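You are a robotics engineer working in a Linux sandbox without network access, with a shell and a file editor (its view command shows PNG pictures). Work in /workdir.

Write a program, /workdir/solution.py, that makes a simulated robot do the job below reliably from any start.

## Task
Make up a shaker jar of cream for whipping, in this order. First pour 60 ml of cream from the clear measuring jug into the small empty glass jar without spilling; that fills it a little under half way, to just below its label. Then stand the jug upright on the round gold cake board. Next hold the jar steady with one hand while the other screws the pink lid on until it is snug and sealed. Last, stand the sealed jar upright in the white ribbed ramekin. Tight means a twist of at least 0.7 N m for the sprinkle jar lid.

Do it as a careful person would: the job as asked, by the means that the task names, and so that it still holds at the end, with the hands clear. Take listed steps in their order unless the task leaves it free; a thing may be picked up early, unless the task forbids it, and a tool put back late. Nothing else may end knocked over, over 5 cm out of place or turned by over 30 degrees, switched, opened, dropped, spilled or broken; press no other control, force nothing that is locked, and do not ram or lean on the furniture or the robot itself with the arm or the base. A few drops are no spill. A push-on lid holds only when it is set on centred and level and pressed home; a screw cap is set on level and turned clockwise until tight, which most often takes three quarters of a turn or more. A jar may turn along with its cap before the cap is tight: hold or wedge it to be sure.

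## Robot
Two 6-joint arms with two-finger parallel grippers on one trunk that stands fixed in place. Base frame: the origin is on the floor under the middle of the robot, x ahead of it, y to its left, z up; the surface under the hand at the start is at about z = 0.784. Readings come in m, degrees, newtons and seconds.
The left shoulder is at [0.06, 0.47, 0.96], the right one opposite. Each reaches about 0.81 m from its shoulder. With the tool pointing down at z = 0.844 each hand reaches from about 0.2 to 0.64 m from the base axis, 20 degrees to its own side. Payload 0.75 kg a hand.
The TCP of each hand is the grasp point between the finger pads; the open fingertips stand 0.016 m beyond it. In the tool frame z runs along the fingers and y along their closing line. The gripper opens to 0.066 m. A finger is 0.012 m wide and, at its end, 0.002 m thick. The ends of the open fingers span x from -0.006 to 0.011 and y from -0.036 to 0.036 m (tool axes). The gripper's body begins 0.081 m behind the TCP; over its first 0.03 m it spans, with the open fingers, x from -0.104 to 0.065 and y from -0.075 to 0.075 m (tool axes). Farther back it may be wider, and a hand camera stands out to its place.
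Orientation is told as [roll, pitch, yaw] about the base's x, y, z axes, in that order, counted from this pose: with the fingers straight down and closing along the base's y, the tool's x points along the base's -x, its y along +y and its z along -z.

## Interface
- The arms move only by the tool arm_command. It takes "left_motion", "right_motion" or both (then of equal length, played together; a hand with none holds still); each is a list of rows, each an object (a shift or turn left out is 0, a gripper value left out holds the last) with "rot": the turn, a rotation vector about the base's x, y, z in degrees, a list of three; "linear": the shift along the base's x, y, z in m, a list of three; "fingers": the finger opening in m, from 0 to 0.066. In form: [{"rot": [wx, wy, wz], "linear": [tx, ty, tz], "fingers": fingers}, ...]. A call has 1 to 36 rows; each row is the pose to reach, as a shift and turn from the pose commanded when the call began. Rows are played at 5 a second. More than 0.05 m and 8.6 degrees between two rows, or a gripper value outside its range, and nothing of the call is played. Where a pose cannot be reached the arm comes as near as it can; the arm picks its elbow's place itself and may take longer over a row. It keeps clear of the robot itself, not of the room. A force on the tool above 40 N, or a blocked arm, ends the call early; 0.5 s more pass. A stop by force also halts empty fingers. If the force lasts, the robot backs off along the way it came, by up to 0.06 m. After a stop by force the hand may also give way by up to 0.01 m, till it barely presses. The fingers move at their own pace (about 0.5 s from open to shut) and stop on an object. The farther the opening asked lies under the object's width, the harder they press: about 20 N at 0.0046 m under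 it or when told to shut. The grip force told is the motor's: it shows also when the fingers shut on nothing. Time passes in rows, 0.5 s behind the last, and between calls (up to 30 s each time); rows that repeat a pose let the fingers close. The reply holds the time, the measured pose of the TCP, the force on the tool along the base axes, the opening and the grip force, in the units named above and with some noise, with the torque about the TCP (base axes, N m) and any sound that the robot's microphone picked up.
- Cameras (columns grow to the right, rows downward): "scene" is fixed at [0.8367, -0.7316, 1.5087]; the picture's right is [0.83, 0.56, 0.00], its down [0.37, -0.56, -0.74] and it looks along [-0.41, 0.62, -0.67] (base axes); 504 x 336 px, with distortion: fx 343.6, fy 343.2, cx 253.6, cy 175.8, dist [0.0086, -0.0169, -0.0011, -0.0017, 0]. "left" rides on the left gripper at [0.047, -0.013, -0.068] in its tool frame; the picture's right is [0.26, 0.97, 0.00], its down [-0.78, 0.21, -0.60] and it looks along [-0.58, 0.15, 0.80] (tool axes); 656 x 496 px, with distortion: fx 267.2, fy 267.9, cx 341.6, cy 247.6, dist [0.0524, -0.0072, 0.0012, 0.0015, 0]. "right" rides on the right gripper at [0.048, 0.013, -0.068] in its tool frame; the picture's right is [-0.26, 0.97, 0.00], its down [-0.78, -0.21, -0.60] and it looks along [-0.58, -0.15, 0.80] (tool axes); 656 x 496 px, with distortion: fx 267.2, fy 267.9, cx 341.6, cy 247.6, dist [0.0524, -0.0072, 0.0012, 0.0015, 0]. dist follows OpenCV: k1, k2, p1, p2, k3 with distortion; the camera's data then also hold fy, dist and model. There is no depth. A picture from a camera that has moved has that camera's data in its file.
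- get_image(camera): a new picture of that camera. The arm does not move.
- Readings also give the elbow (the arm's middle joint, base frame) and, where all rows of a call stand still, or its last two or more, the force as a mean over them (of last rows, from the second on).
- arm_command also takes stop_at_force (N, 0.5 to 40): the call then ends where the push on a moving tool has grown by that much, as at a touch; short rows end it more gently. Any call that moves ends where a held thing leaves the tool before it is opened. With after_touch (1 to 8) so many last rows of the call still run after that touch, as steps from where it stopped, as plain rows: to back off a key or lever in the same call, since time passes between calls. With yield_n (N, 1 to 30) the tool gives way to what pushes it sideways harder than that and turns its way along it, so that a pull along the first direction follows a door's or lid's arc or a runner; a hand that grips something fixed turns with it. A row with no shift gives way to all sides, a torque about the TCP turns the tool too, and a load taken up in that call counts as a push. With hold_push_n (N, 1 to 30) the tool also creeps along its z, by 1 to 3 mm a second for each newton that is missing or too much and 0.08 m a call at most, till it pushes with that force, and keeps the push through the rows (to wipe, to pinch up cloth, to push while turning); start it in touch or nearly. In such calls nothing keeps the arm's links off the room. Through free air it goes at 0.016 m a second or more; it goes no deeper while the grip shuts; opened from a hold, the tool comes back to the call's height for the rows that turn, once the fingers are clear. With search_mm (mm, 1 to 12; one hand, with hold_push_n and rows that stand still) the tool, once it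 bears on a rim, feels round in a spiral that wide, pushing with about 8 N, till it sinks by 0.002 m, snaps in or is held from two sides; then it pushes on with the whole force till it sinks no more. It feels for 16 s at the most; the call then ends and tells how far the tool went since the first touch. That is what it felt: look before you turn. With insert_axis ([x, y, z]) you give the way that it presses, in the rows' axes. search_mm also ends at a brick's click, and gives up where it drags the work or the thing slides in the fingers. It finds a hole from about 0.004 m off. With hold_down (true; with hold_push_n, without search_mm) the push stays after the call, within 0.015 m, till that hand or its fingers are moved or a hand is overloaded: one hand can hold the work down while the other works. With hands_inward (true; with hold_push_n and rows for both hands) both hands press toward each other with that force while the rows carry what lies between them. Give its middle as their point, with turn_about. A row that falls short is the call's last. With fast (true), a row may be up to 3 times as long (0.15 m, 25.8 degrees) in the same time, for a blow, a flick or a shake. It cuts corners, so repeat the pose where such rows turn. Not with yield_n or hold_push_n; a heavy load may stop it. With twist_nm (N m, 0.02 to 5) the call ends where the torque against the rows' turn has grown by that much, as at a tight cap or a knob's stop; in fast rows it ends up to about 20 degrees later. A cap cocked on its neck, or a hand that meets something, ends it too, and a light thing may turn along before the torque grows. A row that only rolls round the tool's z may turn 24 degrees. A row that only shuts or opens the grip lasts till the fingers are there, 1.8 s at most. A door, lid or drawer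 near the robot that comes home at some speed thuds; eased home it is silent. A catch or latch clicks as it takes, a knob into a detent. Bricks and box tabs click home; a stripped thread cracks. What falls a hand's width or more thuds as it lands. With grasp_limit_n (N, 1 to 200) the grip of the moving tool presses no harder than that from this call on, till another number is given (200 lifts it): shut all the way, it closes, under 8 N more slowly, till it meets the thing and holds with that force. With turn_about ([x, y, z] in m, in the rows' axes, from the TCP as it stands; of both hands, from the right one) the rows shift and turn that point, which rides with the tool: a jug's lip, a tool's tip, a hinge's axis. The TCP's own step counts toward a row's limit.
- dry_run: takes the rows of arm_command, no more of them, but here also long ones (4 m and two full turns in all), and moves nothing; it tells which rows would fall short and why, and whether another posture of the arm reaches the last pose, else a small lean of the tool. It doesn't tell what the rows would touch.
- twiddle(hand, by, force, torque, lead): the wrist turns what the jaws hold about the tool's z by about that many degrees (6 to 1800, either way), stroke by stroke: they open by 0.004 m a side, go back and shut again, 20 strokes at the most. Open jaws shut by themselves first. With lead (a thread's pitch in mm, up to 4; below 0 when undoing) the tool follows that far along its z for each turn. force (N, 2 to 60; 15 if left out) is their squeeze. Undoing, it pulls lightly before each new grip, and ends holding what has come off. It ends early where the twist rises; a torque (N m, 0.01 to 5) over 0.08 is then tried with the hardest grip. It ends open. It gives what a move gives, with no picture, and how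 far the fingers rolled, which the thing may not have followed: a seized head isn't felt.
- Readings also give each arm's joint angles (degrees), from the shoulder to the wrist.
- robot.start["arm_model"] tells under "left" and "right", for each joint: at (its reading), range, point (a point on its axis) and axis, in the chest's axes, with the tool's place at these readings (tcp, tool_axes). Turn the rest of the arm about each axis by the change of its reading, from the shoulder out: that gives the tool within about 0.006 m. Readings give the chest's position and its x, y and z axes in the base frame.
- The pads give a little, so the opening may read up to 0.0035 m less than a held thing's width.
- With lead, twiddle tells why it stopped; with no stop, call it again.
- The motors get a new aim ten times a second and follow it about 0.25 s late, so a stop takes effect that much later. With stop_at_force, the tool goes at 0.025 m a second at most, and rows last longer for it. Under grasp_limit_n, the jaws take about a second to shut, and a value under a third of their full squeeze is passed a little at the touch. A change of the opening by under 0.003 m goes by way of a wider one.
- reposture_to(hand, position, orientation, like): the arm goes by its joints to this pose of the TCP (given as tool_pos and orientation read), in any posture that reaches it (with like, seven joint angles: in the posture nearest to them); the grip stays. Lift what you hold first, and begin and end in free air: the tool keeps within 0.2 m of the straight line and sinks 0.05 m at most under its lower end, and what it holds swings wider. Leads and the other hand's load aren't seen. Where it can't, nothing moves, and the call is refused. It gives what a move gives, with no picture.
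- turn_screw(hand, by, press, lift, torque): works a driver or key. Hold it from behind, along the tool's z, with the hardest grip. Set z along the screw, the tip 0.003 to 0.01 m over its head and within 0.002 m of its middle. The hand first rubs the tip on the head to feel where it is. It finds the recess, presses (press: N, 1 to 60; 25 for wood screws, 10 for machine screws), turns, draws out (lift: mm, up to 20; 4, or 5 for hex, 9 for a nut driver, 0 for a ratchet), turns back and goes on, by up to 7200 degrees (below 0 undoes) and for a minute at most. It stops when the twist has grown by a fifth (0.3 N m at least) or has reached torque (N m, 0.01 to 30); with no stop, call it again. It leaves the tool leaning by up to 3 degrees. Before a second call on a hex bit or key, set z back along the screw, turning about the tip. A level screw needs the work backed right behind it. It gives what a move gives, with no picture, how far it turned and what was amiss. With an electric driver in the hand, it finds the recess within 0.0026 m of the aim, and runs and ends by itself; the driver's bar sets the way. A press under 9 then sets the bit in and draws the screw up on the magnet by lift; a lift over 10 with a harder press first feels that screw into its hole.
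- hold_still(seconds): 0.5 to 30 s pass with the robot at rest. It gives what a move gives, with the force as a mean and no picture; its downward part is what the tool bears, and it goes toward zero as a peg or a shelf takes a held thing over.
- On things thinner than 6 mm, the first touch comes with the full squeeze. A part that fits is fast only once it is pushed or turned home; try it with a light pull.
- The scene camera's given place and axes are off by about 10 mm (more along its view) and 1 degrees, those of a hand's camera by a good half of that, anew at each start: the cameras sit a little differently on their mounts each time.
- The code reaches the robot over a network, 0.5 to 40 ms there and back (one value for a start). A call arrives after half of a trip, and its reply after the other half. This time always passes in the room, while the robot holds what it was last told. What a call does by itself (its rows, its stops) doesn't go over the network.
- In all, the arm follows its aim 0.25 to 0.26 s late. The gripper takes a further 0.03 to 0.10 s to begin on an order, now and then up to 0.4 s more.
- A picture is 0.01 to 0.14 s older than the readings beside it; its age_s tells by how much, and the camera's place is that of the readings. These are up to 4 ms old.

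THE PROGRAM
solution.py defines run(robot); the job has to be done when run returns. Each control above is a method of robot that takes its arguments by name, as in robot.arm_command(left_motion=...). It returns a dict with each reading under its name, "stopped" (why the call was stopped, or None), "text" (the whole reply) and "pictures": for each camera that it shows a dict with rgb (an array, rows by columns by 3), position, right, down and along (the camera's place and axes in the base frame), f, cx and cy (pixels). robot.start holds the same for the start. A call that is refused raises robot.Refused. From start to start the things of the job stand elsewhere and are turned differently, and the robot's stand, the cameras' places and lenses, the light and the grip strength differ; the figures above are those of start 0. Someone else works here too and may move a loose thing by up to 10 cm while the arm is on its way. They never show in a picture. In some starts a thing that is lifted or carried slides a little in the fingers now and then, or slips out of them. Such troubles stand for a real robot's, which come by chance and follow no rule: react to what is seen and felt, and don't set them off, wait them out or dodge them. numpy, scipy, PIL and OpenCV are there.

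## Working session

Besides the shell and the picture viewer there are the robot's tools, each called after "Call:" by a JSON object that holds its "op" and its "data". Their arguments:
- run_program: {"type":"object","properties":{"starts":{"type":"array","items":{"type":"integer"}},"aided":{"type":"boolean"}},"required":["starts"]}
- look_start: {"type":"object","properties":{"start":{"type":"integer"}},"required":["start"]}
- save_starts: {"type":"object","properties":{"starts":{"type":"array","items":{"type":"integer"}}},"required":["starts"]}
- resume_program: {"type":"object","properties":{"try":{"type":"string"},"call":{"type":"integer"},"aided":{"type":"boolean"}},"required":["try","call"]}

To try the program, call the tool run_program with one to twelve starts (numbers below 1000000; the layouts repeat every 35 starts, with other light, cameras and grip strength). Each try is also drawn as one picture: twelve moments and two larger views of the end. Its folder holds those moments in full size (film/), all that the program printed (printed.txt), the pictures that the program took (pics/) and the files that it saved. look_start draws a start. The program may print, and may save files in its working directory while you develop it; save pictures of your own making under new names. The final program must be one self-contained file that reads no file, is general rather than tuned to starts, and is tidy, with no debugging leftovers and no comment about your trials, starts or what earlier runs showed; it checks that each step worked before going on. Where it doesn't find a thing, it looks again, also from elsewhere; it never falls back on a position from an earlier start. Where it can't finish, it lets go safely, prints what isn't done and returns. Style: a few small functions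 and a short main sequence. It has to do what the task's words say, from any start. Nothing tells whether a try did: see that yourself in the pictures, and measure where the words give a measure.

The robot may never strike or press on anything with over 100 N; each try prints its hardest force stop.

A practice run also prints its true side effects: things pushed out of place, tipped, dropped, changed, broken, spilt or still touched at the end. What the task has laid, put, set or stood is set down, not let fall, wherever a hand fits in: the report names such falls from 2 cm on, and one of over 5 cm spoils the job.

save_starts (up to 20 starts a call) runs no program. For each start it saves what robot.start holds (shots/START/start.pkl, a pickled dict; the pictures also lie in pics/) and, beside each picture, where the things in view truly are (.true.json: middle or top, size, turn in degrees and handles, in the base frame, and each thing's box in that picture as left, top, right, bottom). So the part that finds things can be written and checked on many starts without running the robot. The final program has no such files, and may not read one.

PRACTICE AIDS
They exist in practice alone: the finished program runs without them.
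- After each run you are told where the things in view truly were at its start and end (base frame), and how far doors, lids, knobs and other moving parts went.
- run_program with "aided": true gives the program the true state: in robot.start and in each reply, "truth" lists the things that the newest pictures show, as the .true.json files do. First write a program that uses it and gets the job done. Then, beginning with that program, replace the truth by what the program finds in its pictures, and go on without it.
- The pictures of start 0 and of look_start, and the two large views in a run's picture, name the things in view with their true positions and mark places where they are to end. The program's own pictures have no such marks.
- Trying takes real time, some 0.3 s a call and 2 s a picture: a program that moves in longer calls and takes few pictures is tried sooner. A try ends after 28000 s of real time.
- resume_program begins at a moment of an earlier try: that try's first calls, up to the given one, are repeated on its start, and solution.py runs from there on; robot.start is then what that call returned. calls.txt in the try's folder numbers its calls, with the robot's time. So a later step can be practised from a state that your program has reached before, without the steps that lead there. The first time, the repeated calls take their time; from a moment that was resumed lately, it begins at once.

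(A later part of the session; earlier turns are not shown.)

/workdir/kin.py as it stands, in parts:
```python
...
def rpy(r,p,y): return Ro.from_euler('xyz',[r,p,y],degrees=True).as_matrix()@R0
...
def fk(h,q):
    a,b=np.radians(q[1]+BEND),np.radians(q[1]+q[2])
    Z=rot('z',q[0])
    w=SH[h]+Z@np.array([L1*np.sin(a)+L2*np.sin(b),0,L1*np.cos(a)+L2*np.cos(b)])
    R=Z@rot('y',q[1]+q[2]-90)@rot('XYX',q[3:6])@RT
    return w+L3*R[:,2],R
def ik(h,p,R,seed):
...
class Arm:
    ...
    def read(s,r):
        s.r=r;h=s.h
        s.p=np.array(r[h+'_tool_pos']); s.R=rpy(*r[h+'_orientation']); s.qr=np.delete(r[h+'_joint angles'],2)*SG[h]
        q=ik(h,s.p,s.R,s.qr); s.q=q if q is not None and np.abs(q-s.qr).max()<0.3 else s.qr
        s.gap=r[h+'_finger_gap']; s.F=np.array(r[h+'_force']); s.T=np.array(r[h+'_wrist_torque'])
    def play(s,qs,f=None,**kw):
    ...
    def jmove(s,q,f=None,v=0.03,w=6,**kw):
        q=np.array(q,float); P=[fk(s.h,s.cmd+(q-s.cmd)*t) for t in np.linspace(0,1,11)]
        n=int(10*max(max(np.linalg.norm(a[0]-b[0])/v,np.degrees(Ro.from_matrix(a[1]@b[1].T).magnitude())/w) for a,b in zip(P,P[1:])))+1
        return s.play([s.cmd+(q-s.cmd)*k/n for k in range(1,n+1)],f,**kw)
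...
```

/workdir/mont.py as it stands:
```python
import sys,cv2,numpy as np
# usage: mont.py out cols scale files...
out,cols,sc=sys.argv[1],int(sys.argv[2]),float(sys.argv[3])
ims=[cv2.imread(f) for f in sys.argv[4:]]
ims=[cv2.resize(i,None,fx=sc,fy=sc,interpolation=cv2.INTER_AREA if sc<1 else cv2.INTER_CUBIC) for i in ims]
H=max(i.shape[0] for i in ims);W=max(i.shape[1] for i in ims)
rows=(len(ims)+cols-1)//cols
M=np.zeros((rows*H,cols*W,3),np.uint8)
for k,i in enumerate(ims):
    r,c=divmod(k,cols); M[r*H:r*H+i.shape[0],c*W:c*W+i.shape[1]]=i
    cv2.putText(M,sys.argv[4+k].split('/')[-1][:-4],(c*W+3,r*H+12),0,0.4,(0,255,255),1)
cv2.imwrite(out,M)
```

```bash
cd /workdir; cat > solution.py <<'E'
import sys; sys.path.insert(0,'/workdir')
from kin import *
import pickle
np.set_printoptions(suppress=True,linewidth=200,precision=2)
def tau(a):
    o=[]
    for j in range(6):
        d=np.zeros(6); d[j]=0.01; p0,Ra=fk(a.h,a.q); p1,Rb=fk(a.h,a.q+d)
        o.append(((p1-p0)@a.F+Ro.from_matrix(Rb@Ra.T).as_rotvec()@a.T)/np.radians(0.01))
    return np.array(o)
def run(robot):
    a=Arm(robot,'right'); out=open('o.txt','w')
    def show(t):
        p,R=fk('right',a.cmd); print(t,a.r['clock'],'dp',(a.p-p)*1000,'dR',Ro.from_matrix(a.R@R.T).as_rotvec(degrees=True),'dq',a.q-a.cmd,'tau',tau(a),file=out)
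    show('s')
    for i in range(3): a.read(robot.hold_still(seconds=0.5)); show('h')
    for i in range(3): a.play([a.cmd]); show('same')
    q0=np.array([0,15,75,0,80,0.]); a.jmove(q0); show('at')
    for i in range(4): a.read(robot.hold_still(seconds=0.5)); show('h')
    for i in range(4): a.play([a.cmd]); show('same')
    for j in range(6):
        for d in (3,0.2,0.2,-3.4,-0.2,-0.2):
            e=np.zeros(6); e[j]=d; a.play([a.cmd+e/2,a.cmd+e]); show(f'j{j} {d}')
    for i in range(3): a.read(robot.hold_still(seconds=20)); show('h')
E
```

```text
(no output)
```

Call:
{"op": "run_program", "data": {"starts": [16]}}

```text
start 16: the program ran to its end; ended at 111 s after 54 calls; force stops 0; side effects: none; picture: runs/005_start16/film.png
truly, at the start (base frame, m): measuring jug middle [0.395, -0.252, 0.856], turned -144.0 degrees; sprinkle jar middle [0.424, -0.007, 0.83], turned -62.0 degrees; cake board middle [0.647, -0.226, 0.785], turned 84.0 degrees; ramekin middle [0.61, 0.111, 0.807], turned -103.0 degrees; sprinkle jar lid middle [0.4, 0.105, 0.791], turned -90.0 degrees; bundled apron middle [0.368, 0.452, 0.844], turned -82.0 degrees
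truly, at the end (base frame, m): measuring jug middle [0.395, -0.252, 0.856], turned -144.0 degrees; sprinkle jar middle [0.424, -0.007, 0.83], turned -62.0 degrees; cake board middle [0.647, -0.226, 0.785], turned 84.0 degrees; ramekin middle [0.61, 0.111, 0.807], turned -103.0 degrees; sprinkle jar lid middle [0.4, 0.105, 0.791], turned -90.0 degrees; bundled apron middle [0.368, 0.452, 0.844], turned -82.0 degrees
```

```bash
cd /workdir; cat runs/005*/o.txt
```

```text
s 0.0 dp [0. 0. 0.] dR [ 0. -0.  0.] dq [0. 0. 0. 0. 0. 0.] tau [ 0.34  0.   -0.14  0.2  -0.07 -0.  ]
h 1.1 dp [ 0.   0.  -0.1] dR [-0.   0.1 -0.1] dq [-0.04  0.04 -0.04  0.08  0.06  0.07] tau [ 0.16 -0.   -0.04  0.11 -0.13  0.01]
h 2.1 dp [ 0.  -0.1 -0.1] dR [-0.   0.1 -0.1] dq [-0.05  0.03 -0.02  0.08  0.05  0.06] tau [ 0.08  0.11 -0.03  0.07 -0.16 -0.01]
h 3.1 dp [ 0.  -0.1 -0.1] dR [-0.   0.1 -0.1] dq [-0.05  0.03 -0.02  0.08  0.05  0.06] tau [ 0.23 -0.1  -0.14  0.16 -0.18  0.02]
same 3.8 dp [ 0.  -0.1 -0.1] dR [-0.   0.1 -0.1] dq [-0.05  0.03 -0.02  0.08  0.05  0.06] tau [-0.11 -0.13 -0.25 -0.06 -0.21  0.01]
same 4.6 dp [-0.1 -0.1 -0.1] dR [-0.   0.1 -0.1] dq [-0.04  0.01  0.    0.08  0.05  0.07] tau [ 0.31  0.   -0.02  0.14 -0.11  0.  ]
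same 5.3 dp [-0.1 -0.1 -0.1] dR [-0.   0.1 -0.1] dq [-0.04  0.01  0.    0.08  0.05  0.07] tau [-0.02 -0.06 -0.2  -0.04 -0.22 -0.02]
at 8.7 dp [-4.74  1.1   0.9 ] dR [ 0.89  0.9  -0.05] dq [-0.25 -0.34  0.23  0.92  1.02 -0.2 ] tau [-0.19  1.82  5.91 -0.15  4.03  0.02]
h 9.7 dp [-4.24  0.6   1.1 ] dR [ 0.89  0.8  -0.05] dq [-0.32 -0.31  0.16  0.93  0.96 -0.27] tau [0.59 1.32 5.34 0.14 3.82 0.02]
h 10.7 dp [-3.64  0.5   1.3 ] dR [ 0.89  0.8  -0.05] dq [-0.33 -0.19 -0.06  0.93  1.05 -0.28] tau [ 0.36  1.53  5.18 -0.01  3.58  0.  ]
h 11.8 dp [-3.44  0.4   1.4 ] dR [ 0.89  0.7  -0.05] dq [-0.35 -0.22 -0.03  0.94  0.95 -0.29] tau [0.29 0.88 4.07 0.01 3.03 0.03]
h 12.8 dp [-3.24  0.    1.5 ] dR [ 0.89  0.7  -0.05] dq [-0.4  -0.17 -0.11  0.94  0.99 -0.34] tau [-0.    0.66  3.38 -0.14  2.58  0.03]
same 13.5 dp [-3.14  0.    1.6 ] dR [ 0.89  0.7  -0.05] dq [-0.4  -0.15 -0.16  0.94  1.02 -0.34] tau [0.74 0.98 3.73 0.22 2.7  0.04]
same 14.3 dp [-2.94 -0.3   1.6 ] dR [ 0.89  0.6  -0.05] dq [-0.44 -0.18 -0.11  0.95  0.89 -0.39] tau [-0.06  0.74  3.39 -0.14  2.5   0.04]
same 15.0 dp [-2.84 -0.3   1.6 ] dR [ 0.89  0.6  -0.05] dq [-0.44 -0.16 -0.14  0.95  0.9  -0.39] tau [ 0.14  0.51  2.8  -0.05  2.15  0.02]
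same 15.7 dp [-2.74 -0.4   1.6 ] dR [ 0.89  0.6  -0.05] dq [-0.45 -0.14 -0.17  0.95  0.91 -0.4 ] tau [0.4  0.46 2.61 0.05 2.02 0.01]
j0 3 16.7 dp [-1.7  -0.49  1.9 ] dR [ 0.77  0.34 -0.06] dq [-0.4  -0.14 -0.19  0.85  0.63 -0.34] tau [ 0.06 -0.64  0.08  0.11  0.48 -0.04]
j0 0.2 17.6 dp [-1.71 -1.03  1.6 ] dR [ 0.67  0.34 -0.28] dq [-0.41 -0.15 -0.12  0.71  0.57 -0.13] tau [-0.07  0.37  2.    0.09  1.47  0.03]
j0 0.2 18.6 dp [-2.31 -2.06  2.  ] dR [ 0.66  0.54 -0.18] dq [-0.55 -0.15 -0.22  0.75  0.87 -0.37] tau [ 0.11  1.13  3.63 -0.08  2.36 -0.03]
j0 -3.4 19.5 dp [-0.94  1.3   1.1 ] dR [0.69 0.2  0.22] dq [-0.16 -0.05 -0.16  0.75  0.41 -0.38] tau [ 0.02 -1.86 -3.19  0.03 -1.52  0.02]
j0 -0.2 20.4 dp [-1.24  0.04  0.7 ] dR [0.69 0.2  0.22] dq [-0.32 -0.11  0.01  0.78  0.31 -0.55] tau [ 0.26 -1.18 -1.11  0.07 -0.21  0.01]
j0 -0.2 21.4 dp [-1.23  0.18  0.6 ] dR [0.69 0.2  0.42] dq [-0.32 -0.11  0.02  0.82  0.3  -0.75] tau [ 0.34 -0.11  1.09  0.06  0.94  0.01]
j1 3 22.4 dp [-1.95  0.1   5.7 ] dR [ 0.79 -0.6   0.2 ] dq [-0.35 -0.89  0.29  0.87  0.01 -0.6 ] tau [ 0.17 -2.46 -1.59 -0.01  0.08  0.01]
j1 0.2 23.4 dp [-2.03  0.01  4.85] dR [ 0.79 -0.5   0.2 ] dq [-0.36 -0.83  0.36  0.87 -0.02 -0.61] tau [-0.01 -1.64 -0.62 -0.03  0.34 -0.  ]
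j1 0.2 24.3 dp [-2.61  0.01  2.6 ] dR [ 0.79 -0.    0.19] dq [-0.36 -0.57  0.36  0.87  0.22 -0.61] tau [ 0.06  0.95  4.86 -0.01  3.2  -0.02]
j1 -3.4 25.2 dp [  1.27  -0.22 -18.7 ] dR [0.81 2.7  0.22] dq [-0.39  2.28 -0.05  0.87  0.47 -0.63] tau [ 0.14  3.54  1.66 -0.09 -0.68 -0.01]
j1 -0.2 26.2 dp [  0.84  -0.22 -15.94] dR [0.81 2.29 0.13] dq [-0.39  1.87  0.07  0.87  0.37 -0.53] tau [ 0.7   1.38 -2.44  0.28 -2.41  0.01]
j1 -0.2 27.1 dp [  1.12  -0.42 -15.67] dR [0.81 2.29 0.13] dq [-0.42  1.92 -0.05  0.87  0.44 -0.56] tau [ 0.1   1.24 -2.17  0.   -2.14 -0.01]
j2 3 28.1 dp [ 3.35 -1.5  -9.55] dR [0.9  1.39 0.11] dq [-0.6   1.78 -0.87  0.98  0.51 -0.76] tau [ 0.25 -0.34 -5.21  0.13 -4.17  0.01]
j2 0.2 29.0 dp [  1.9   -1.6  -11.82] dR [0.91 1.69 0.1 ] dq [-0.61  1.73 -0.38  0.97  0.36 -0.77] tau [ 0.17 -0.62 -5.74  0.14 -3.97  0.03]
j2 0.2 30.0 dp [  1.04  -1.51 -12.69] dR [0.91 1.59 0.1 ] dq [-0.6   1.51  0.12  0.97 -0.02 -0.77] tau [-0.23 -1.03 -5.98 -0.06 -3.92  0.01]
j2 -3.4 30.9 dp [ -1.68  -1.92 -17.07] dR [0.81 2.5  0.23] dq [-0.62  1.49  0.82  0.91  0.19 -0.87] tau [ 0.07  3.66  2.33  0.09 -0.15 -0.01]
j2 -0.2 31.9 dp [ -1.05  -1.52 -16.05] dR [0.8  2.3  0.23] dq [-0.57  1.46  0.69  0.91  0.16 -0.82] tau [ 0.16  3.51  2.69 -0.01  0.28 -0.07]
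j2 -0.2 32.8 dp [ -0.12  -0.91 -12.73] dR [0.8  2.   0.24] dq [-0.49  1.42  0.14  0.9   0.45 -0.73] tau [-0.3   3.3   3.43 -0.16  0.89 -0.01]
j3 3 33.7 dp [  0.01  -1.61 -12.  ] dR [0.67 1.88 0.24] dq [-0.52  1.37  0.11  0.77  0.45 -0.74] tau [-0.05  1.6  -0.08 -0.17 -0.76 -0.03]
j3 0.2 34.7 dp [  0.1   -1.79 -11.63] dR [0.56 1.88 0.26] dq [-0.5   1.39  0.01  0.67  0.53 -0.74] tau [-0.14  1.66 -0.14 -0.16 -0.73  0.01]
j3 0.2 35.6 dp [  0.1   -2.28 -11.47] dR [0.46 1.88 0.28] dq [-0.52  1.38 -0.02  0.57  0.56 -0.77] tau [-0.3   0.96 -1.18 -0.17 -1.25 -0.02]
j3 -3.4 36.5 dp [  1.08  -0.51 -11.23] dR [0.9  1.59 0.26] dq [-0.48  1.38 -0.04  1.01  0.27 -0.74] tau [ 0.01  1.71  0.05  0.09 -0.98  0.02]
j3 -0.2 37.5 dp [  0.98  -0.03 -11.03] dR [1.   1.59 0.24] dq [-0.46  1.36 -0.05  1.1   0.3  -0.71] tau [ 0.16  1.44 -0.27  0.18 -1.    0.06]
j3 -0.2 38.4 dp [  0.99   0.46 -10.83] dR [1.2  1.59 0.24] dq [-0.49  1.36 -0.09  1.31  0.34 -0.73] tau [ 0.11  0.62 -1.69  0.15 -1.73  0.03]
j4 3 39.4 dp [  2.1   -0.5  -10.34] dR [0.9  1.2  0.26] dq [-0.48  1.31 -0.03  0.98 -0.07 -0.75] tau [-0.23  1.   -1.82 -0.13 -2.19 -0.04]
j4 0.2 40.3 dp [  0.89  -0.71 -10.05] dR [0.9  1.4  0.26] dq [-0.51  1.2   0.06  0.98  0.14 -0.77] tau [-0.09  1.74  0.18  0.06 -0.95  0.03]
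j4 0.2 41.2 dp [ 0.08 -0.81 -9.86] dR [0.81 1.7  0.25] dq [-0.48  1.25 -0.06  0.87  0.52 -0.72] tau [-0.01  2.17  1.51  0.08 -0.14 -0.03]
j4 -3.4 42.2 dp [ -1.01  -0.94 -10.13] dR [0.81 2.1  0.27] dq [-0.5   1.3  -0.19  0.91  1.   -0.77] tau [-0.29  1.77  0.22 -0.07 -0.52 -0.05]
j4 -0.2 43.1 dp [-1.2  -0.44 -9.76] dR [1.   2.09 0.2 ] dq [-0.52  1.26 -0.2   1.1   1.05 -0.72] tau [ 0.01  2.2   1.51 -0.08  0.37  0.03]
j4 -0.2 44.1 dp [-1.68 -0.23 -9.4 ] dR [1.   2.19 0.2 ] dq [-0.49  1.23 -0.24  1.1   1.22 -0.7 ] tau [ 0.11  2.81  3.47 -0.06  1.61 -0.01]
j5 3 45.0 dp [ 0.22 -0.33 -8.5 ] dR [0.99 1.55 0.35] dq [-0.51  1.16 -0.25  1.13  0.65 -0.87] tau [-0.64  0.76 -0.37 -0.16 -0.42 -0.02]
j5 0.2 46.0 dp [ 0.72 -0.43 -8.3 ] dR [0.94 1.35 0.55] dq [-0.52  1.12 -0.21  1.12  0.45 -1.08] tau [ 0.14  0.11 -2.29  0.15 -1.66  0.02]
j5 0.2 46.9 dp [ 0.12 -0.83 -8.2 ] dR [0.82 1.55 0.32] dq [-0.5   1.14 -0.28  0.96  0.7  -0.83] tau [-0.36  1.46  0.78 -0.1  -0.09  0.  ]
j5 -3.4 47.8 dp [ 0.62 -1.23 -8.1 ] dR [0.8  1.39 0.07] dq [-0.52  1.13 -0.27  0.9   0.54 -0.6 ] tau [ 0.24  0.95 -0.53  0.14 -0.8   0.04]
j5 -0.2 48.8 dp [ 0.82 -1.23 -7.9 ] dR [ 0.84  1.39 -0.12] dq [-0.52  1.17 -0.37  0.9   0.6  -0.4 ] tau [-0.53  0.03 -1.88 -0.18 -1.28  0.06]
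j5 -0.2 49.7 dp [ 0.82 -1.23 -7.9 ] dR [ 0.88  1.29 -0.32] dq [-0.52  1.1  -0.25  0.9   0.45 -0.2 ] tau [-0.34 -0.56 -3.11 -0.09 -1.99  0.04]
h 70.2 dp [ 0.42 -1.33 -6.4 ] dR [ 0.87  1.09 -0.32] dq [-0.54  0.87 -0.18  0.9   0.41 -0.22] tau [-0.24  0.43 -0.88 -0.1  -0.82 -0.01]
h 90.8 dp [ 0.52 -1.33 -5.3 ] dR [ 0.87  0.89 -0.22] dq [-0.55  0.75 -0.19  0.92  0.34 -0.33] tau [-0.03  0.02 -0.4  -0.   -0.32  0.04]
h 111.3 dp [ 0.22 -1.23 -4.7 ] dR [ 0.87  0.79 -0.22] dq [-0.53  0.62 -0.1   0.92  0.29 -0.31] tau [-0.18  0.42  0.14 -0.04 -0.1   0.04]
```

```bash
cd /workdir; cat >> kin.py <<'E'

DEAD=np.array([0.1,1.2,0.45,0.3,0.5,0.35])
class Arm2(Arm):
    def __init__(s,robot,h):
        super().__init__(robot,h); s.aim=s.q.copy(); s.mid=np.zeros(6); s.half=DEAD.copy()
        s.cmd=ik(h,s.p,rpy(0,0,0),s.q)
    def follow(s,qs,f=None,learn=True,**kw):
        path=np.array([s.q]+list(qs)); d=np.clip(np.diff(path,axis=0)/0.08,-1,1)
        rows=list(path[1:]+s.mid+s.half*d); rows+= [rows[-1],rows[-1],path[-1]+s.mid]
        s.play(rows,f,**kw); s.aim=path[-1]; e=s.aim-s.q
        if learn:
            w=np.abs(d[-1]); e=np.clip(e,-3,3)
            if abs(s.q[4])<25: e[5]+=e[3]; e[3]=0
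            s.mid+=0.75*e*w; s.half=np.clip(s.half+0.25*e*d[-1],0.5*DEAD,1.5*DEAD)
    def err(s):
        p,R=fk(s.h,s.aim); return (s.p-p)*1000,Ro.from_matrix(s.R@R.T).as_rotvec(degrees=True)
    def jgo(s,q,f=None,v=0.03,w=5,**kw):
        q=np.array(q,float); a=s.q; P=[fk(s.h,a+(q-a)*t) for t in np.linspace(0,1,11)]
        n=int(10*max(max(np.linalg.norm(a[0]-b[0])/v,np.degrees(Ro.from_matrix(a[1]@b[1].T).magnitude())/w) for a,b in zip(P,P[1:])))+1
        s.follow([a+(q-a)*k/n for k in range(1,n+1)],f,**kw)
    def poses(s,PR,f=None,**kw):
        qs=[];q=s.q
        for p,R in PR: q=ik(s.h,p,R,q); qs.append(q)
        s.follow(qs,f,**kw)
    def lgo(s,p,R,f=None,v=0.02,w=4,**kw):
        p0,Rc=s.p,s.R; d=np.array(p)-p0; a=Ro.from_matrix(R@Rc.T).as_rotvec()
        n=int(max(np.linalg.norm(d)/v,np.degrees(np.linalg.norm(a))/w))+1
        s.poses([(p0+d*k/n,Ro.from_rotvec(a*k/n).as_matrix()@Rc) for k in range(1,n+1)],f,**kw)
    def settle(s,tol=1.0,n=4):
        for i in range(n):
            dp,dr=s.err()
            if np.linalg.norm(dp)<tol and np.linalg.norm(dr)<0.7*tol: break
            s.follow([s.aim])
        return i
    def grip(s,f,**kw): s.play([s.cmd]*2,f,**kw)
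E
cat > solution.py <<'E'
import sys; sys.path.insert(0,'/workdir')
from kin import *
import pickle
np.set_printoptions(suppress=True,linewidth=200,precision=2)
def run(robot):
    a=Arm2(robot,'right'); l=Arm2(robot,'left'); sys.stdout=open('o.txt','w',buffering=1)
    def th(n='measuring jug',r=None): return [t for t in (r or a.r)['truth'] if t['name']==n][0]
    def show(t): print(t,a.r['clock'],*a.err(),'q',a.q,'gap',a.gap,a.r['right_grip_force'],{k:v for k,v in th().items() if k not in('name','size','box')})
    l.jgo(ik('left',[0.26,-0.05,0.93],rpy(0,-20,-65),l.q))
    robot.get_image(camera='scene')
    for pitch,back,z in ((45,0.066,0.885),(45,0.08,0.88),(20,0.07,0.885),(0,0.075,0.88),(0,0.06,0.905)):
        j=th(); yaw=j['yaw']; u=np.array([np.cos(np.radians(yaw)),np.sin(np.radians(yaw)),0]); c=np.array(j['centre'])
        p=c+u*back; p[2]=z; R=rpy(0,-pitch,yaw+180)
        a.jgo(ik('right',p-0.08*R[:,2],R,a.q),0.05); show('pre'); print(a.settle()); show('settled')
        a.lgo(p,R); show('at'); print(a.settle()); show('settled')
        a.grip(0); show(f'GRIP {pitch} {back} {z}')
        a.lgo(p+[0,0,0.04],R,v=0.008); show('lift'); a.settle(); show('settled'); print(a.mid,a.half)
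        robot.get_image(camera='left');robot.get_image(camera='right');robot.get_image(camera='scene')
        a.read(robot.hold_still(seconds=5)); show('held')
        a.lgo(p,R,v=0.008,learn=False); show('down')
        a.mid[:]=0; a.follow([a.aim],learn=False); show('unloaded')
        a.grip(0.05); show('open')
        a.lgo(p-0.08*R[:,2],R)
E
```

```text
(no output)
```

Call:
{"op": "run_program", "data": {"starts": [16], "aided": true}}

```text
start 16: the program ran to its end; ended at 182 s after 119 calls; force stops 0; side effects: none; picture: runs/006_start16/film.png
truly, at the start (base frame, m): measuring jug middle [0.395, -0.252, 0.856], turned -144.0 degrees; sprinkle jar middle [0.424, -0.007, 0.83], turned -62.0 degrees; cake board middle [0.647, -0.226, 0.785], turned 84.0 degrees; ramekin middle [0.61, 0.111, 0.807], turned -103.0 degrees; sprinkle jar lid middle [0.4, 0.105, 0.791], turned -90.0 degrees; bundled apron middle [0.368, 0.452, 0.844], turned -82.0 degrees
truly, at the end (base frame, m): measuring jug middle [0.352, -0.295, 0.856], turned -144.0 degrees; sprinkle jar middle [0.424, -0.007, 0.83], turned -62.0 degrees; cake board middle [0.647, -0.226, 0.785], turned 84.0 degrees; ramekin middle [0.61, 0.111, 0.807], turned -103.0 degrees; sprinkle jar lid middle [0.4, 0.105, 0.791], turned -90.0 degrees; candle cup middle [0.68, 0.005, 0.806], turned -90.0 degrees
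```

```bash
cd /workdir; cat runs/006*/o.txt;  python3 mont.py tmp/a.png 3 0.75 $(ls runs/006*/pics/*_{left,right}.png | sort | tail -n +3)
```

```text
pre 8.3 [-2.54 -1.86  5.53] [0.17 0.12 0.31] q [ 26.5 -35.5 155.6  25.2  16.8 -31.1] gap 0.0502 0.1 {'centre': [0.395, -0.252, 0.856], 'yaw': -144.0, 'tilt': 0, 'foot_top_z': [0.784, 0.929], 'handles': [[0.33, -0.299, 0.863]]}
3
settled 14.1 [-1.84  1.34 -0.77] [-0.12  0.04  0.73] q [ 27.57 -33.76 156.05  26.2   14.62 -32.03] gap 0.0502 0.1 {'centre': [0.395, -0.252, 0.856], 'yaw': -144.0, 'tilt': 0, 'foot_top_z': [0.784, 0.929], 'handles': [[0.33, -0.299, 0.863]]}
at 16.4 [ -8.2   -4.31 -10.  ] [-1.81  3.13 -0.06] q [  30.    -8.6  151.9  136.6    6.1 -141. ] gap 0.0502 0.1 {'centre': [0.395, -0.252, 0.856], 'yaw': -144.0, 'tilt': 0, 'foot_top_z': [0.784, 0.929], 'handles': [[0.33, -0.299, 0.863]]}
3
settled 21.9 [-4.9   2.49 -1.4 ] [0.34 1.23 0.98] q [  29.88   -9.14  151.93  139.74    8.77 -144.48] gap 0.0502 0.2 {'centre': [0.395, -0.252, 0.856], 'yaw': -144.0, 'tilt': 0, 'foot_top_z': [0.784, 0.929], 'handles': [[0.33, -0.299, 0.863]]}
GRIP 45 0.066 0.885 23.0 [-5.3   1.79 -2.  ] [0.4  1.52 0.79] q [  29.7   -9.2  151.9  138.2    8.7 -142.8] gap 0.0175 33.0 {'centre': [0.394, -0.251, 0.856], 'yaw': -147.0, 'tilt': 0, 'foot_top_z': [0.783, 0.929], 'handles': [[0.327, -0.295, 0.863]]}
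lift 25.4 [-9.4   2.69 -9.9 ] [-0.29  3.12  1.32] q [ 30.1 -16.5 148.7  45.7   8.4 -49.7] gap 0.0175 33.7 {'centre': [0.382, -0.255, 0.869], 'yaw': -146.0, 'tilt': 14, 'foot_top_z': [0.777, 0.961], 'handles': [[0.318, -0.297, 0.896]]}
settled 29.5 [ 0.1  -0.41  0.1 ] [-0.18  0.37 -0.53] q [ 30.13 -17.35 148.35  40.03   5.91 -43.64] gap 0.0175 33.3 {'centre': [0.39, -0.262, 0.873], 'yaw': -148.0, 'tilt': 19, 'foot_top_z': [0.774, 0.971], 'handles': [[0.327, -0.301, 0.906]]}
[ 0.49  0.73 -0.04  0.   -1.7   0.59] [0.12 0.93 0.44 0.3  0.47 0.17]
held 35.1 [-0.1  -0.51  0.1 ] [-0.18  0.37 -0.43] q [ 30.1 -17.4 148.4  40.1   5.9 -43.8] gap 0.0175 32.9 {'centre': [0.389, -0.262, 0.873], 'yaw': -148.0, 'tilt': 19, 'foot_top_z': [0.774, 0.971], 'handles': [[0.327, -0.301, 0.906]]}
down 37.5 [-4.8  -2.81 -2.9 ] [-0.93  2.04 -0.08] q [  29.79   -9.49  151.71  137.07    6.58 -141.46] gap 0.0171 33.5 {'centre': [0.395, -0.257, 0.857], 'yaw': -148.0, 'tilt': 1, 'foot_top_z': [0.782, 0.931], 'handles': [[0.327, -0.299, 0.862]]}
unloaded 39.0 [-4.5  -2.91 -2.2 ] [-0.36  1.22  0.42] q [  29.3   -9.5  152.2  139.5    8.1 -144.7] gap 0.0171 33.0 {'centre': [0.395, -0.257, 0.856], 'yaw': -148.0, 'tilt': 0, 'foot_top_z': [0.783, 0.929], 'handles': [[0.327, -0.3, 0.863]]}
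open 40.1 [-4.4  -3.01 -2.1 ] [-0.42  1.18  0.65] q [  29.13   -9.49  152.21  138.71    8.28 -144.2 ] gap 0.0502 0.1 {'centre': [0.395, -0.257, 0.856], 'yaw': -148.0, 'tilt': 0, 'foot_top_z': [0.784, 0.929], 'handles': [[0.327, -0.3, 0.863]]}
pre 43.9 [-2.38  1.57  2.23] [0.7  0.08 1.04] q [ 32.77 -38.75 159.19   2.58  14.27  -2.24] gap 0.0502 0.1 {'centre': [0.395, -0.257, 0.856], 'yaw': -148.0, 'tilt': 0, 'foot_top_z': [0.784, 0.929], 'handles': [[0.327, -0.3, 0.863]]}
3
settled 49.3 [-1.68  2.97  0.33] [0.64 0.17 1.04] q [ 33.15 -37.97 159.2    1.55  13.57  -0.98] gap 0.0502 0.0 {'centre': [0.395, -0.257, 0.856], 'yaw': -148.0, 'tilt': 0, 'foot_top_z': [0.784, 0.929], 'handles': [[0.327, -0.3, 0.863]]}
at 51.5 [-4.96  3.99 -0.3 ] [0.48 0.3  1.37] q [ 33.4 -11.1 155.8  -2.5  -9.7   2.8] gap 0.0502 0.1 {'centre': [0.395, -0.257, 0.856], 'yaw': -148.0, 'tilt': 0, 'foot_top_z': [0.784, 0.929], 'handles': [[0.327, -0.3, 0.863]]}
3
settled 57.0 [-1.86 -0.01 -1.3 ] [0.14 0.44 0.55] q [ 32.61 -10.83 155.65  -1.29  -9.52   1.56] gap 0.0502 0.0 {'centre': [0.395, -0.257, 0.856], 'yaw': -148.0, 'tilt': 0, 'foot_top_z': [0.784, 0.929], 'handles': [[0.327, -0.3, 0.863]]}
GRIP 45 0.08 0.88 58.1 [-1.76  0.29 -1.1 ] [0.19 0.36 0.45] q [ 32.8 -10.8 155.6   0.3  -9.5   0.2] gap 0.0217 33.0 {'centre': [0.395, -0.256, 0.856], 'yaw': -149.0, 'tilt': 0, 'foot_top_z': [0.784, 0.929], 'handles': [[0.326, -0.298, 0.863]]}
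   !! None ["right hand out of reach, approached as far as the arm can: row 5 (row 5: the arm can't take that pose from this posture; short by 0.006 m and 1.0 degrees)"]
lift 59.7 [ -2.56   0.89 -15.  ] [-0.19  0.71  0.71] q [ 32.9 -17.3 153.4  -8.   -0.4   8.2] gap 0.0217 33.2 {'centre': [0.39, -0.256, 0.867], 'yaw': -148.0, 'tilt': 11, 'foot_top_z': [0.779, 0.955], 'handles': [[0.324, -0.297, 0.889]]}
settled 62.4 [-0.06  0.79 -0.4 ] [-0.11  0.05  0.03] q [ 33.2 -19.9 152.  -15.7   3.2  16.4] gap 0.0217 32.7 {'centre': [0.389, -0.259, 0.872], 'yaw': -148.0, 'tilt': 18, 'foot_top_z': [0.776, 0.968], 'handles': [[0.327, -0.298, 0.904]]}
[ 0.46 -0.67 -0.86  0.    0.72  0.44] [0.13 1.26 0.63 0.3  0.7  0.33]
held 68.0 [0.64 0.69 0.3 ] [ 0.05 -0.21  0.03] q [ 33.1 -19.9 152.  -15.7   2.9  16.3] gap 0.0217 33.4 {'centre': [0.39, -0.259, 0.872], 'yaw': -148.0, 'tilt': 19, 'foot_top_z': [0.776, 0.969], 'handles': [[0.327, -0.298, 0.905]]}
   !! None ["right hand out of reach, approached as far as the arm can: row 2 (row 2: the arm can't take that pose from this posture; short by 0.008 m and 0.0 degrees)"]
down 68.9 [ 1.84  2.39 36.5 ] [ 0.48 -0.76  0.7 ] q [ 32.8 -18.7 152.6 -16.7   0.2  16.7] gap 0.0217 33.0 {'centre': [0.392, -0.256, 0.871], 'yaw': -147.0, 'tilt': 17, 'foot_top_z': [0.776, 0.965], 'handles': [[0.329, -0.296, 0.901]]}
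unloaded 70.3 [-5.46 -5.21 20.2 ] [-0.76  0.94  0.66] q [ 32.2 -17.4 154.5 -15.2  -0.8  14.7] gap 0.0217 32.7 {'centre': [0.387, -0.262, 0.865], 'yaw': -147.0, 'tilt': 9, 'foot_top_z': [0.78, 0.95], 'handles': [[0.321, -0.304, 0.885]]}
open 71.8 [-5.16 -4.71 20.7 ] [-0.66  0.77  0.66] q [ 32.2 -17.4 154.5 -14.8  -1.   14.3] gap 0.0498 0.1 {'centre': [0.389, -0.254, 0.856], 'yaw': -151.0, 'tilt': 0, 'foot_top_z': [0.784, 0.929], 'handles': [[0.318, -0.293, 0.863]]}
pre 76.0 [-8.38 -2.42  1.02] [-1.62  2.53  1.47] q [ 36.01 -20.67 132.08  -1.81  51.66   5.43] gap 0.0498 0.1 {'centre': [0.388, -0.254, 0.856], 'yaw': -150.0, 'tilt': 0, 'foot_top_z': [0.784, 0.929], 'handles': [[0.319, -0.294, 0.863]]}
3
settled 81.3 [ 0.22 -0.32  0.42] [ 0.05 -0.09  0.  ] q [ 35.73 -20.72 132.96  -2.65  47.79   7.16] gap 0.0498 0.1 {'centre': [0.388, -0.254, 0.856], 'yaw': -150.0, 'tilt': 0, 'foot_top_z': [0.784, 0.929], 'handles': [[0.319, -0.294, 0.863]]}
at 83.5 [-7.58 -3.6   0.7 ] [ 0.05 -0.09  0.1 ] q [ 35.5   -8.26 138.1   -3.69  30.19   8.27] gap 0.0498 0.1 {'centre': [0.388, -0.254, 0.856], 'yaw': -150.0, 'tilt': 0, 'foot_top_z': [0.784, 0.929], 'handles': [[0.319, -0.294, 0.863]]}
3
settled 88.8 [1.42 1.8  3.1 ] [ 0.59 -0.47  0.1 ] q [ 35.15  -7.   136.32  -3.04  30.06   7.45] gap 0.0498 0.0 {'centre': [0.388, -0.254, 0.856], 'yaw': -150.0, 'tilt': 0, 'foot_top_z': [0.784, 0.929], 'handles': [[0.319, -0.294, 0.863]]}
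GRIP 20 0.07 0.885 90.0 [1.12 1.6  3.  ] [ 0.46 -0.43 -0.03] q [ 35.25  -7.   136.32  -3.35  30.19   7.9 ] gap 0.0182 32.4 {'centre': [0.388, -0.254, 0.856], 'yaw': -151.0, 'tilt': 0, 'foot_top_z': [0.784, 0.929], 'handles': [[0.318, -0.293, 0.863]]}
lift 92.1 [ 2.22  0.2  -4.7 ] [-0.46  0.43 -0.17] q [ 35.09 -10.62 132.22  -3.04  39.14   7.25] gap 0.0182 32.8 {'centre': [0.381, -0.261, 0.87], 'yaw': -151.0, 'tilt': 15, 'foot_top_z': [0.777, 0.962], 'handles': [[0.314, -0.298, 0.897]]}
settled 97.6 [-0.08 -1.1  -0.6 ] [-0.16 -0.09  0.03] q [ 35.13 -11.87 132.71  -3.03  39.29   7.07] gap 0.0179 32.5 {'centre': [0.377, -0.263, 0.871], 'yaw': -151.0, 'tilt': 17, 'foot_top_z': [0.776, 0.966], 'handles': [[0.311, -0.299, 0.901]]}
[ 0.79  2.84  1.81 -1.17 -6.03  2.03] [0.07 1.29 0.39 0.34 0.43 0.41]
held 103.2 [ 0.52 -0.4  -0.1 ] [-0.11 -0.18  0.03] q [ 35.19 -11.81 132.56  -3.07  39.28   7.16] gap 0.0179 32.9 {'centre': [0.377, -0.263, 0.871], 'yaw': -151.0, 'tilt': 17, 'foot_top_z': [0.776, 0.967], 'handles': [[0.312, -0.299, 0.902]]}
down 105.3 [-2.08 -1.9   2.9 ] [ 0.13 -0.04  0.03] q [ 35.04  -7.6  136.85  -3.19  30.75   7.48] gap 0.0179 32.8 {'centre': [0.385, -0.257, 0.856], 'yaw': -150.0, 'tilt': 0, 'foot_top_z': [0.784, 0.929], 'handles': [[0.315, -0.297, 0.863]]}
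unloaded 106.7 [-5.38 -7.7  12.2 ] [-1.62  2.41  0.24] q [ 34.37  -8.66 134.93  -2.33  36.71   5.76] gap 0.0179 32.6 {'centre': [0.379, -0.264, 0.86], 'yaw': -150.0, 'tilt': 4, 'foot_top_z': [0.782, 0.939], 'handles': [[0.31, -0.304, 0.874]]}
open 107.8 [-4.08 -8.   15.2 ] [-1.32  1.89  0.24] q [ 34.18  -9.17 134.91  -2.31  36.64   5.55] gap 0.0498 0.1 {'centre': [0.374, -0.266, 0.856], 'yaw': -151.0, 'tilt': 0, 'foot_top_z': [0.784, 0.929], 'handles': [[0.303, -0.305, 0.863]]}
pre 111.7 [-8.3  -5.94  1.3 ] [-1.98  2.33 -0.08] q [ 34.18  -7.69 118.08  -0.34  72.65   5.37] gap 0.0498 0.0 {'centre': [0.374, -0.266, 0.856], 'yaw': -151.0, 'tilt': 0, 'foot_top_z': [0.784, 0.929], 'handles': [[0.303, -0.305, 0.863]]}
3
settled 117.0 [-0.   -1.34  0.  ] [-0.27  0.08  0.  ] q [ 33.92  -7.69 118.29  -0.19  69.61   4.99] gap 0.0498 0.0 {'centre': [0.374, -0.266, 0.856], 'yaw': -151.0, 'tilt': 0, 'foot_top_z': [0.784, 0.929], 'handles': [[0.303, -0.305, 0.863]]}
at 119.2 [-6.6  -3.04  1.1 ] [ 0.1  -0.17  0.2 ] q [ 34.26  -1.39 128.4   -0.02  52.8    5.07] gap 0.0498 0.1 {'centre': [0.374, -0.266, 0.856], 'yaw': -151.0, 'tilt': 0, 'foot_top_z': [0.784, 0.929], 'handles': [[0.303, -0.305, 0.863]]}
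3
settled 124.5 [-2.7  -0.84 -0.9 ] [-0.15  0.26  0.  ] q [ 34.15  -0.11 127.29   0.03  53.12   5.13] gap 0.0498 0.1 {'centre': [0.374, -0.266, 0.856], 'yaw': -151.0, 'tilt': 0, 'foot_top_z': [0.784, 0.929], 'handles': [[0.303, -0.305, 0.863]]}
GRIP 0 0.075 0.88 125.7 [-2.2  -0.84 -0.7 ] [-0.18  0.13  0.1 ] q [ 34.17  -0.11 127.25  -0.1   53.07   5.13] gap 0.0217 32.5 {'centre': [0.374, -0.266, 0.856], 'yaw': -151.0, 'tilt': 0, 'foot_top_z': [0.784, 0.929], 'handles': [[0.303, -0.305, 0.863]]}
lift 128.0 [ 3.6   2.06 -3.5 ] [-0.42  0.34 -0.2 ] q [ 34.06  -2.99 122.22  -0.17  61.28   5.34] gap 0.0217 32.9 {'centre': [0.373, -0.267, 0.871], 'yaw': -151.0, 'tilt': 17, 'foot_top_z': [0.777, 0.965], 'handles': [[0.307, -0.303, 0.901]]}
settled 133.4 [ 0.7  -0.44  0.5 ] [-0.04 -0.14 -0.  ] q [ 33.94  -4.42 123.    -0.12  61.33   5.  ] gap 0.0217 33.0 {'centre': [0.37, -0.27, 0.872], 'yaw': -151.0, 'tilt': 19, 'foot_top_z': [0.776, 0.969], 'handles': [[0.305, -0.305, 0.905]]}
[ 0.6   2.04  2.01 -0.2  -5.56  1.02] [0.05 1.38 0.31 0.34 0.25 0.5 ]
held 139.0 [ 0.8  -0.64  0.5 ] [ 0.05 -0.09 -0.  ] q [ 33.83  -4.43 123.01  -0.01  61.32   4.84] gap 0.0217 33.2 {'centre': [0.37, -0.27, 0.872], 'yaw': -151.0, 'tilt': 19, 'foot_top_z': [0.776, 0.969], 'handles': [[0.305, -0.305, 0.905]]}
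down 141.3 [-2.5  -2.34 -0.1 ] [-0.09 -0.05 -0.4 ] q [ 33.98  -0.49 127.57  -0.12  52.93   5.45] gap 0.0217 33.0 {'centre': [0.373, -0.268, 0.856], 'yaw': -152.0, 'tilt': 0, 'foot_top_z': [0.783, 0.929], 'handles': [[0.303, -0.306, 0.864]]}
unloaded 142.7 [-6.5  -7.74 12.7 ] [-1.46  2.62  0.4 ] q [ 33.32  -1.32 125.64   0.24  58.67   3.79] gap 0.0217 32.8 {'centre': [0.367, -0.274, 0.862], 'yaw': -151.0, 'tilt': 6, 'foot_top_z': [0.781, 0.943], 'handles': [[0.298, -0.312, 0.877]]}
open 143.8 [-5.4  -7.14 15.4 ] [-1.31  2.13  0.3 ] q [ 33.39  -1.72 125.48   0.09  58.74   4.04] gap 0.0498 0.1 {'centre': [0.361, -0.277, 0.856], 'yaw': -151.0, 'tilt': 0, 'foot_top_z': [0.784, 0.929], 'handles': [[0.291, -0.316, 0.863]]}
pre 147.3 [-5.62 -6.11  4.9 ] [-1.01  1.61  0.2 ] q [ 32.99 -10.07 114.81   0.03  77.17   3.78] gap 0.0498 0.1 {'centre': [0.361, -0.277, 0.856], 'yaw': -151.0, 'tilt': 0, 'foot_top_z': [0.784, 0.929], 'handles': [[0.291, -0.316, 0.863]]}
3
settled 152.9 [ 0.08 -0.31  1.4 ] [-0.08 -0.27 -0.1 ] q [ 33.49  -9.78 115.18  -0.22  74.42   4.65] gap 0.0498 0.0 {'centre': [0.361, -0.277, 0.856], 'yaw': -151.0, 'tilt': 0, 'foot_top_z': [0.784, 0.929], 'handles': [[0.291, -0.316, 0.863]]}
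at 155.1 [-4.92 -3.61  1.6 ] [ 0.1  -0.18 -0.1 ] q [ 33.36  -4.55 126.21  -0.02  58.14   4.47] gap 0.0498 0.0 {'centre': [0.361, -0.277, 0.856], 'yaw': -151.0, 'tilt': 0, 'foot_top_z': [0.784, 0.929], 'handles': [[0.291, -0.316, 0.863]]}
3
settled 160.4 [-0.22  1.89  0.  ] [ 0.23 -0.21  0.  ] q [ 33.68  -3.22 125.04   0.09  57.87   4.64] gap 0.0498 0.0 {'centre': [0.361, -0.277, 0.856], 'yaw': -151.0, 'tilt': 0, 'foot_top_z': [0.784, 0.929], 'handles': [[0.291, -0.316, 0.863]]}
GRIP 0 0.06 0.905 161.6 [-0.02  1.39  0.  ] [ 0.15 -0.26  0.  ] q [ 33.65  -3.24 125.06  -0.03  57.88   4.66] gap 0.0167 32.7 {'centre': [0.36, -0.276, 0.856], 'yaw': -151.0, 'tilt': 0, 'foot_top_z': [0.784, 0.929], 'handles': [[0.29, -0.315, 0.863]]}
lift 163.9 [ 0.48 -0.21 -3.3 ] [-0.52  0.74  0.  ] q [ 33.34  -6.05 120.3   -0.03  66.65   4.36] gap 0.0167 32.6 {'centre': [0.36, -0.278, 0.891], 'yaw': -151.0, 'tilt': 1, 'foot_top_z': [0.817, 0.966], 'handles': [[0.289, -0.317, 0.901]]}
settled 169.3 [-0.02  0.29  0.7 ] [ 0.05 -0.09  0.1 ] q [ 33.46  -7.03 120.53  -0.01  66.4    4.36] gap 0.0167 33.3 {'centre': [0.36, -0.278, 0.896], 'yaw': -151.0, 'tilt': 1, 'foot_top_z': [0.823, 0.97], 'handles': [[0.289, -0.317, 0.904]]}
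[ 0.87  1.72  2.23 -0.22 -5.76  1.07] [0.07 1.2  0.33 0.15 0.25 0.17]
held 174.9 [0.28 0.59 1.1 ] [ 0.1  -0.17  0.1 ] q [ 33.48  -7.05 120.47  -0.02  66.38   4.39] gap 0.0167 33.2 {'centre': [0.36, -0.277, 0.897], 'yaw': -151.0, 'tilt': 1, 'foot_top_z': [0.823, 0.97], 'handles': [[0.29, -0.316, 0.905]]}
down 177.2 [-2.52 -0.81  1.1 ] [ 0.15 -0.26  0.1 ] q [ 33.56  -3.93 125.62  -0.03  58.02   4.47] gap 0.0167 33.1 {'centre': [0.357, -0.279, 0.857], 'yaw': -151.0, 'tilt': 1, 'foot_top_z': [0.783, 0.93], 'handles': [[0.287, -0.318, 0.865]]}
unloaded 178.6 [-6.02 -9.11 11.2 ] [-1.83  2.87  0.21] q [ 32.55  -3.99 123.52  -0.    63.88   3.35] gap 0.0167 33.2 {'centre': [0.351, -0.288, 0.863], 'yaw': -151.0, 'tilt': 4, 'foot_top_z': [0.784, 0.942], 'handles': [[0.281, -0.327, 0.876]]}
open 179.7 [-5.02 -8.61 15.  ] [-1.35  2.22  0.2 ] q [ 32.49  -4.68 123.44   0.06  63.84   3.27] gap 0.0498 0.0 {'centre': [0.352, -0.295, 0.856], 'yaw': -144.0, 'tilt': 0, 'foot_top_z': [0.784, 0.929], 'handles': [[0.286, -0.342, 0.863]]}
```

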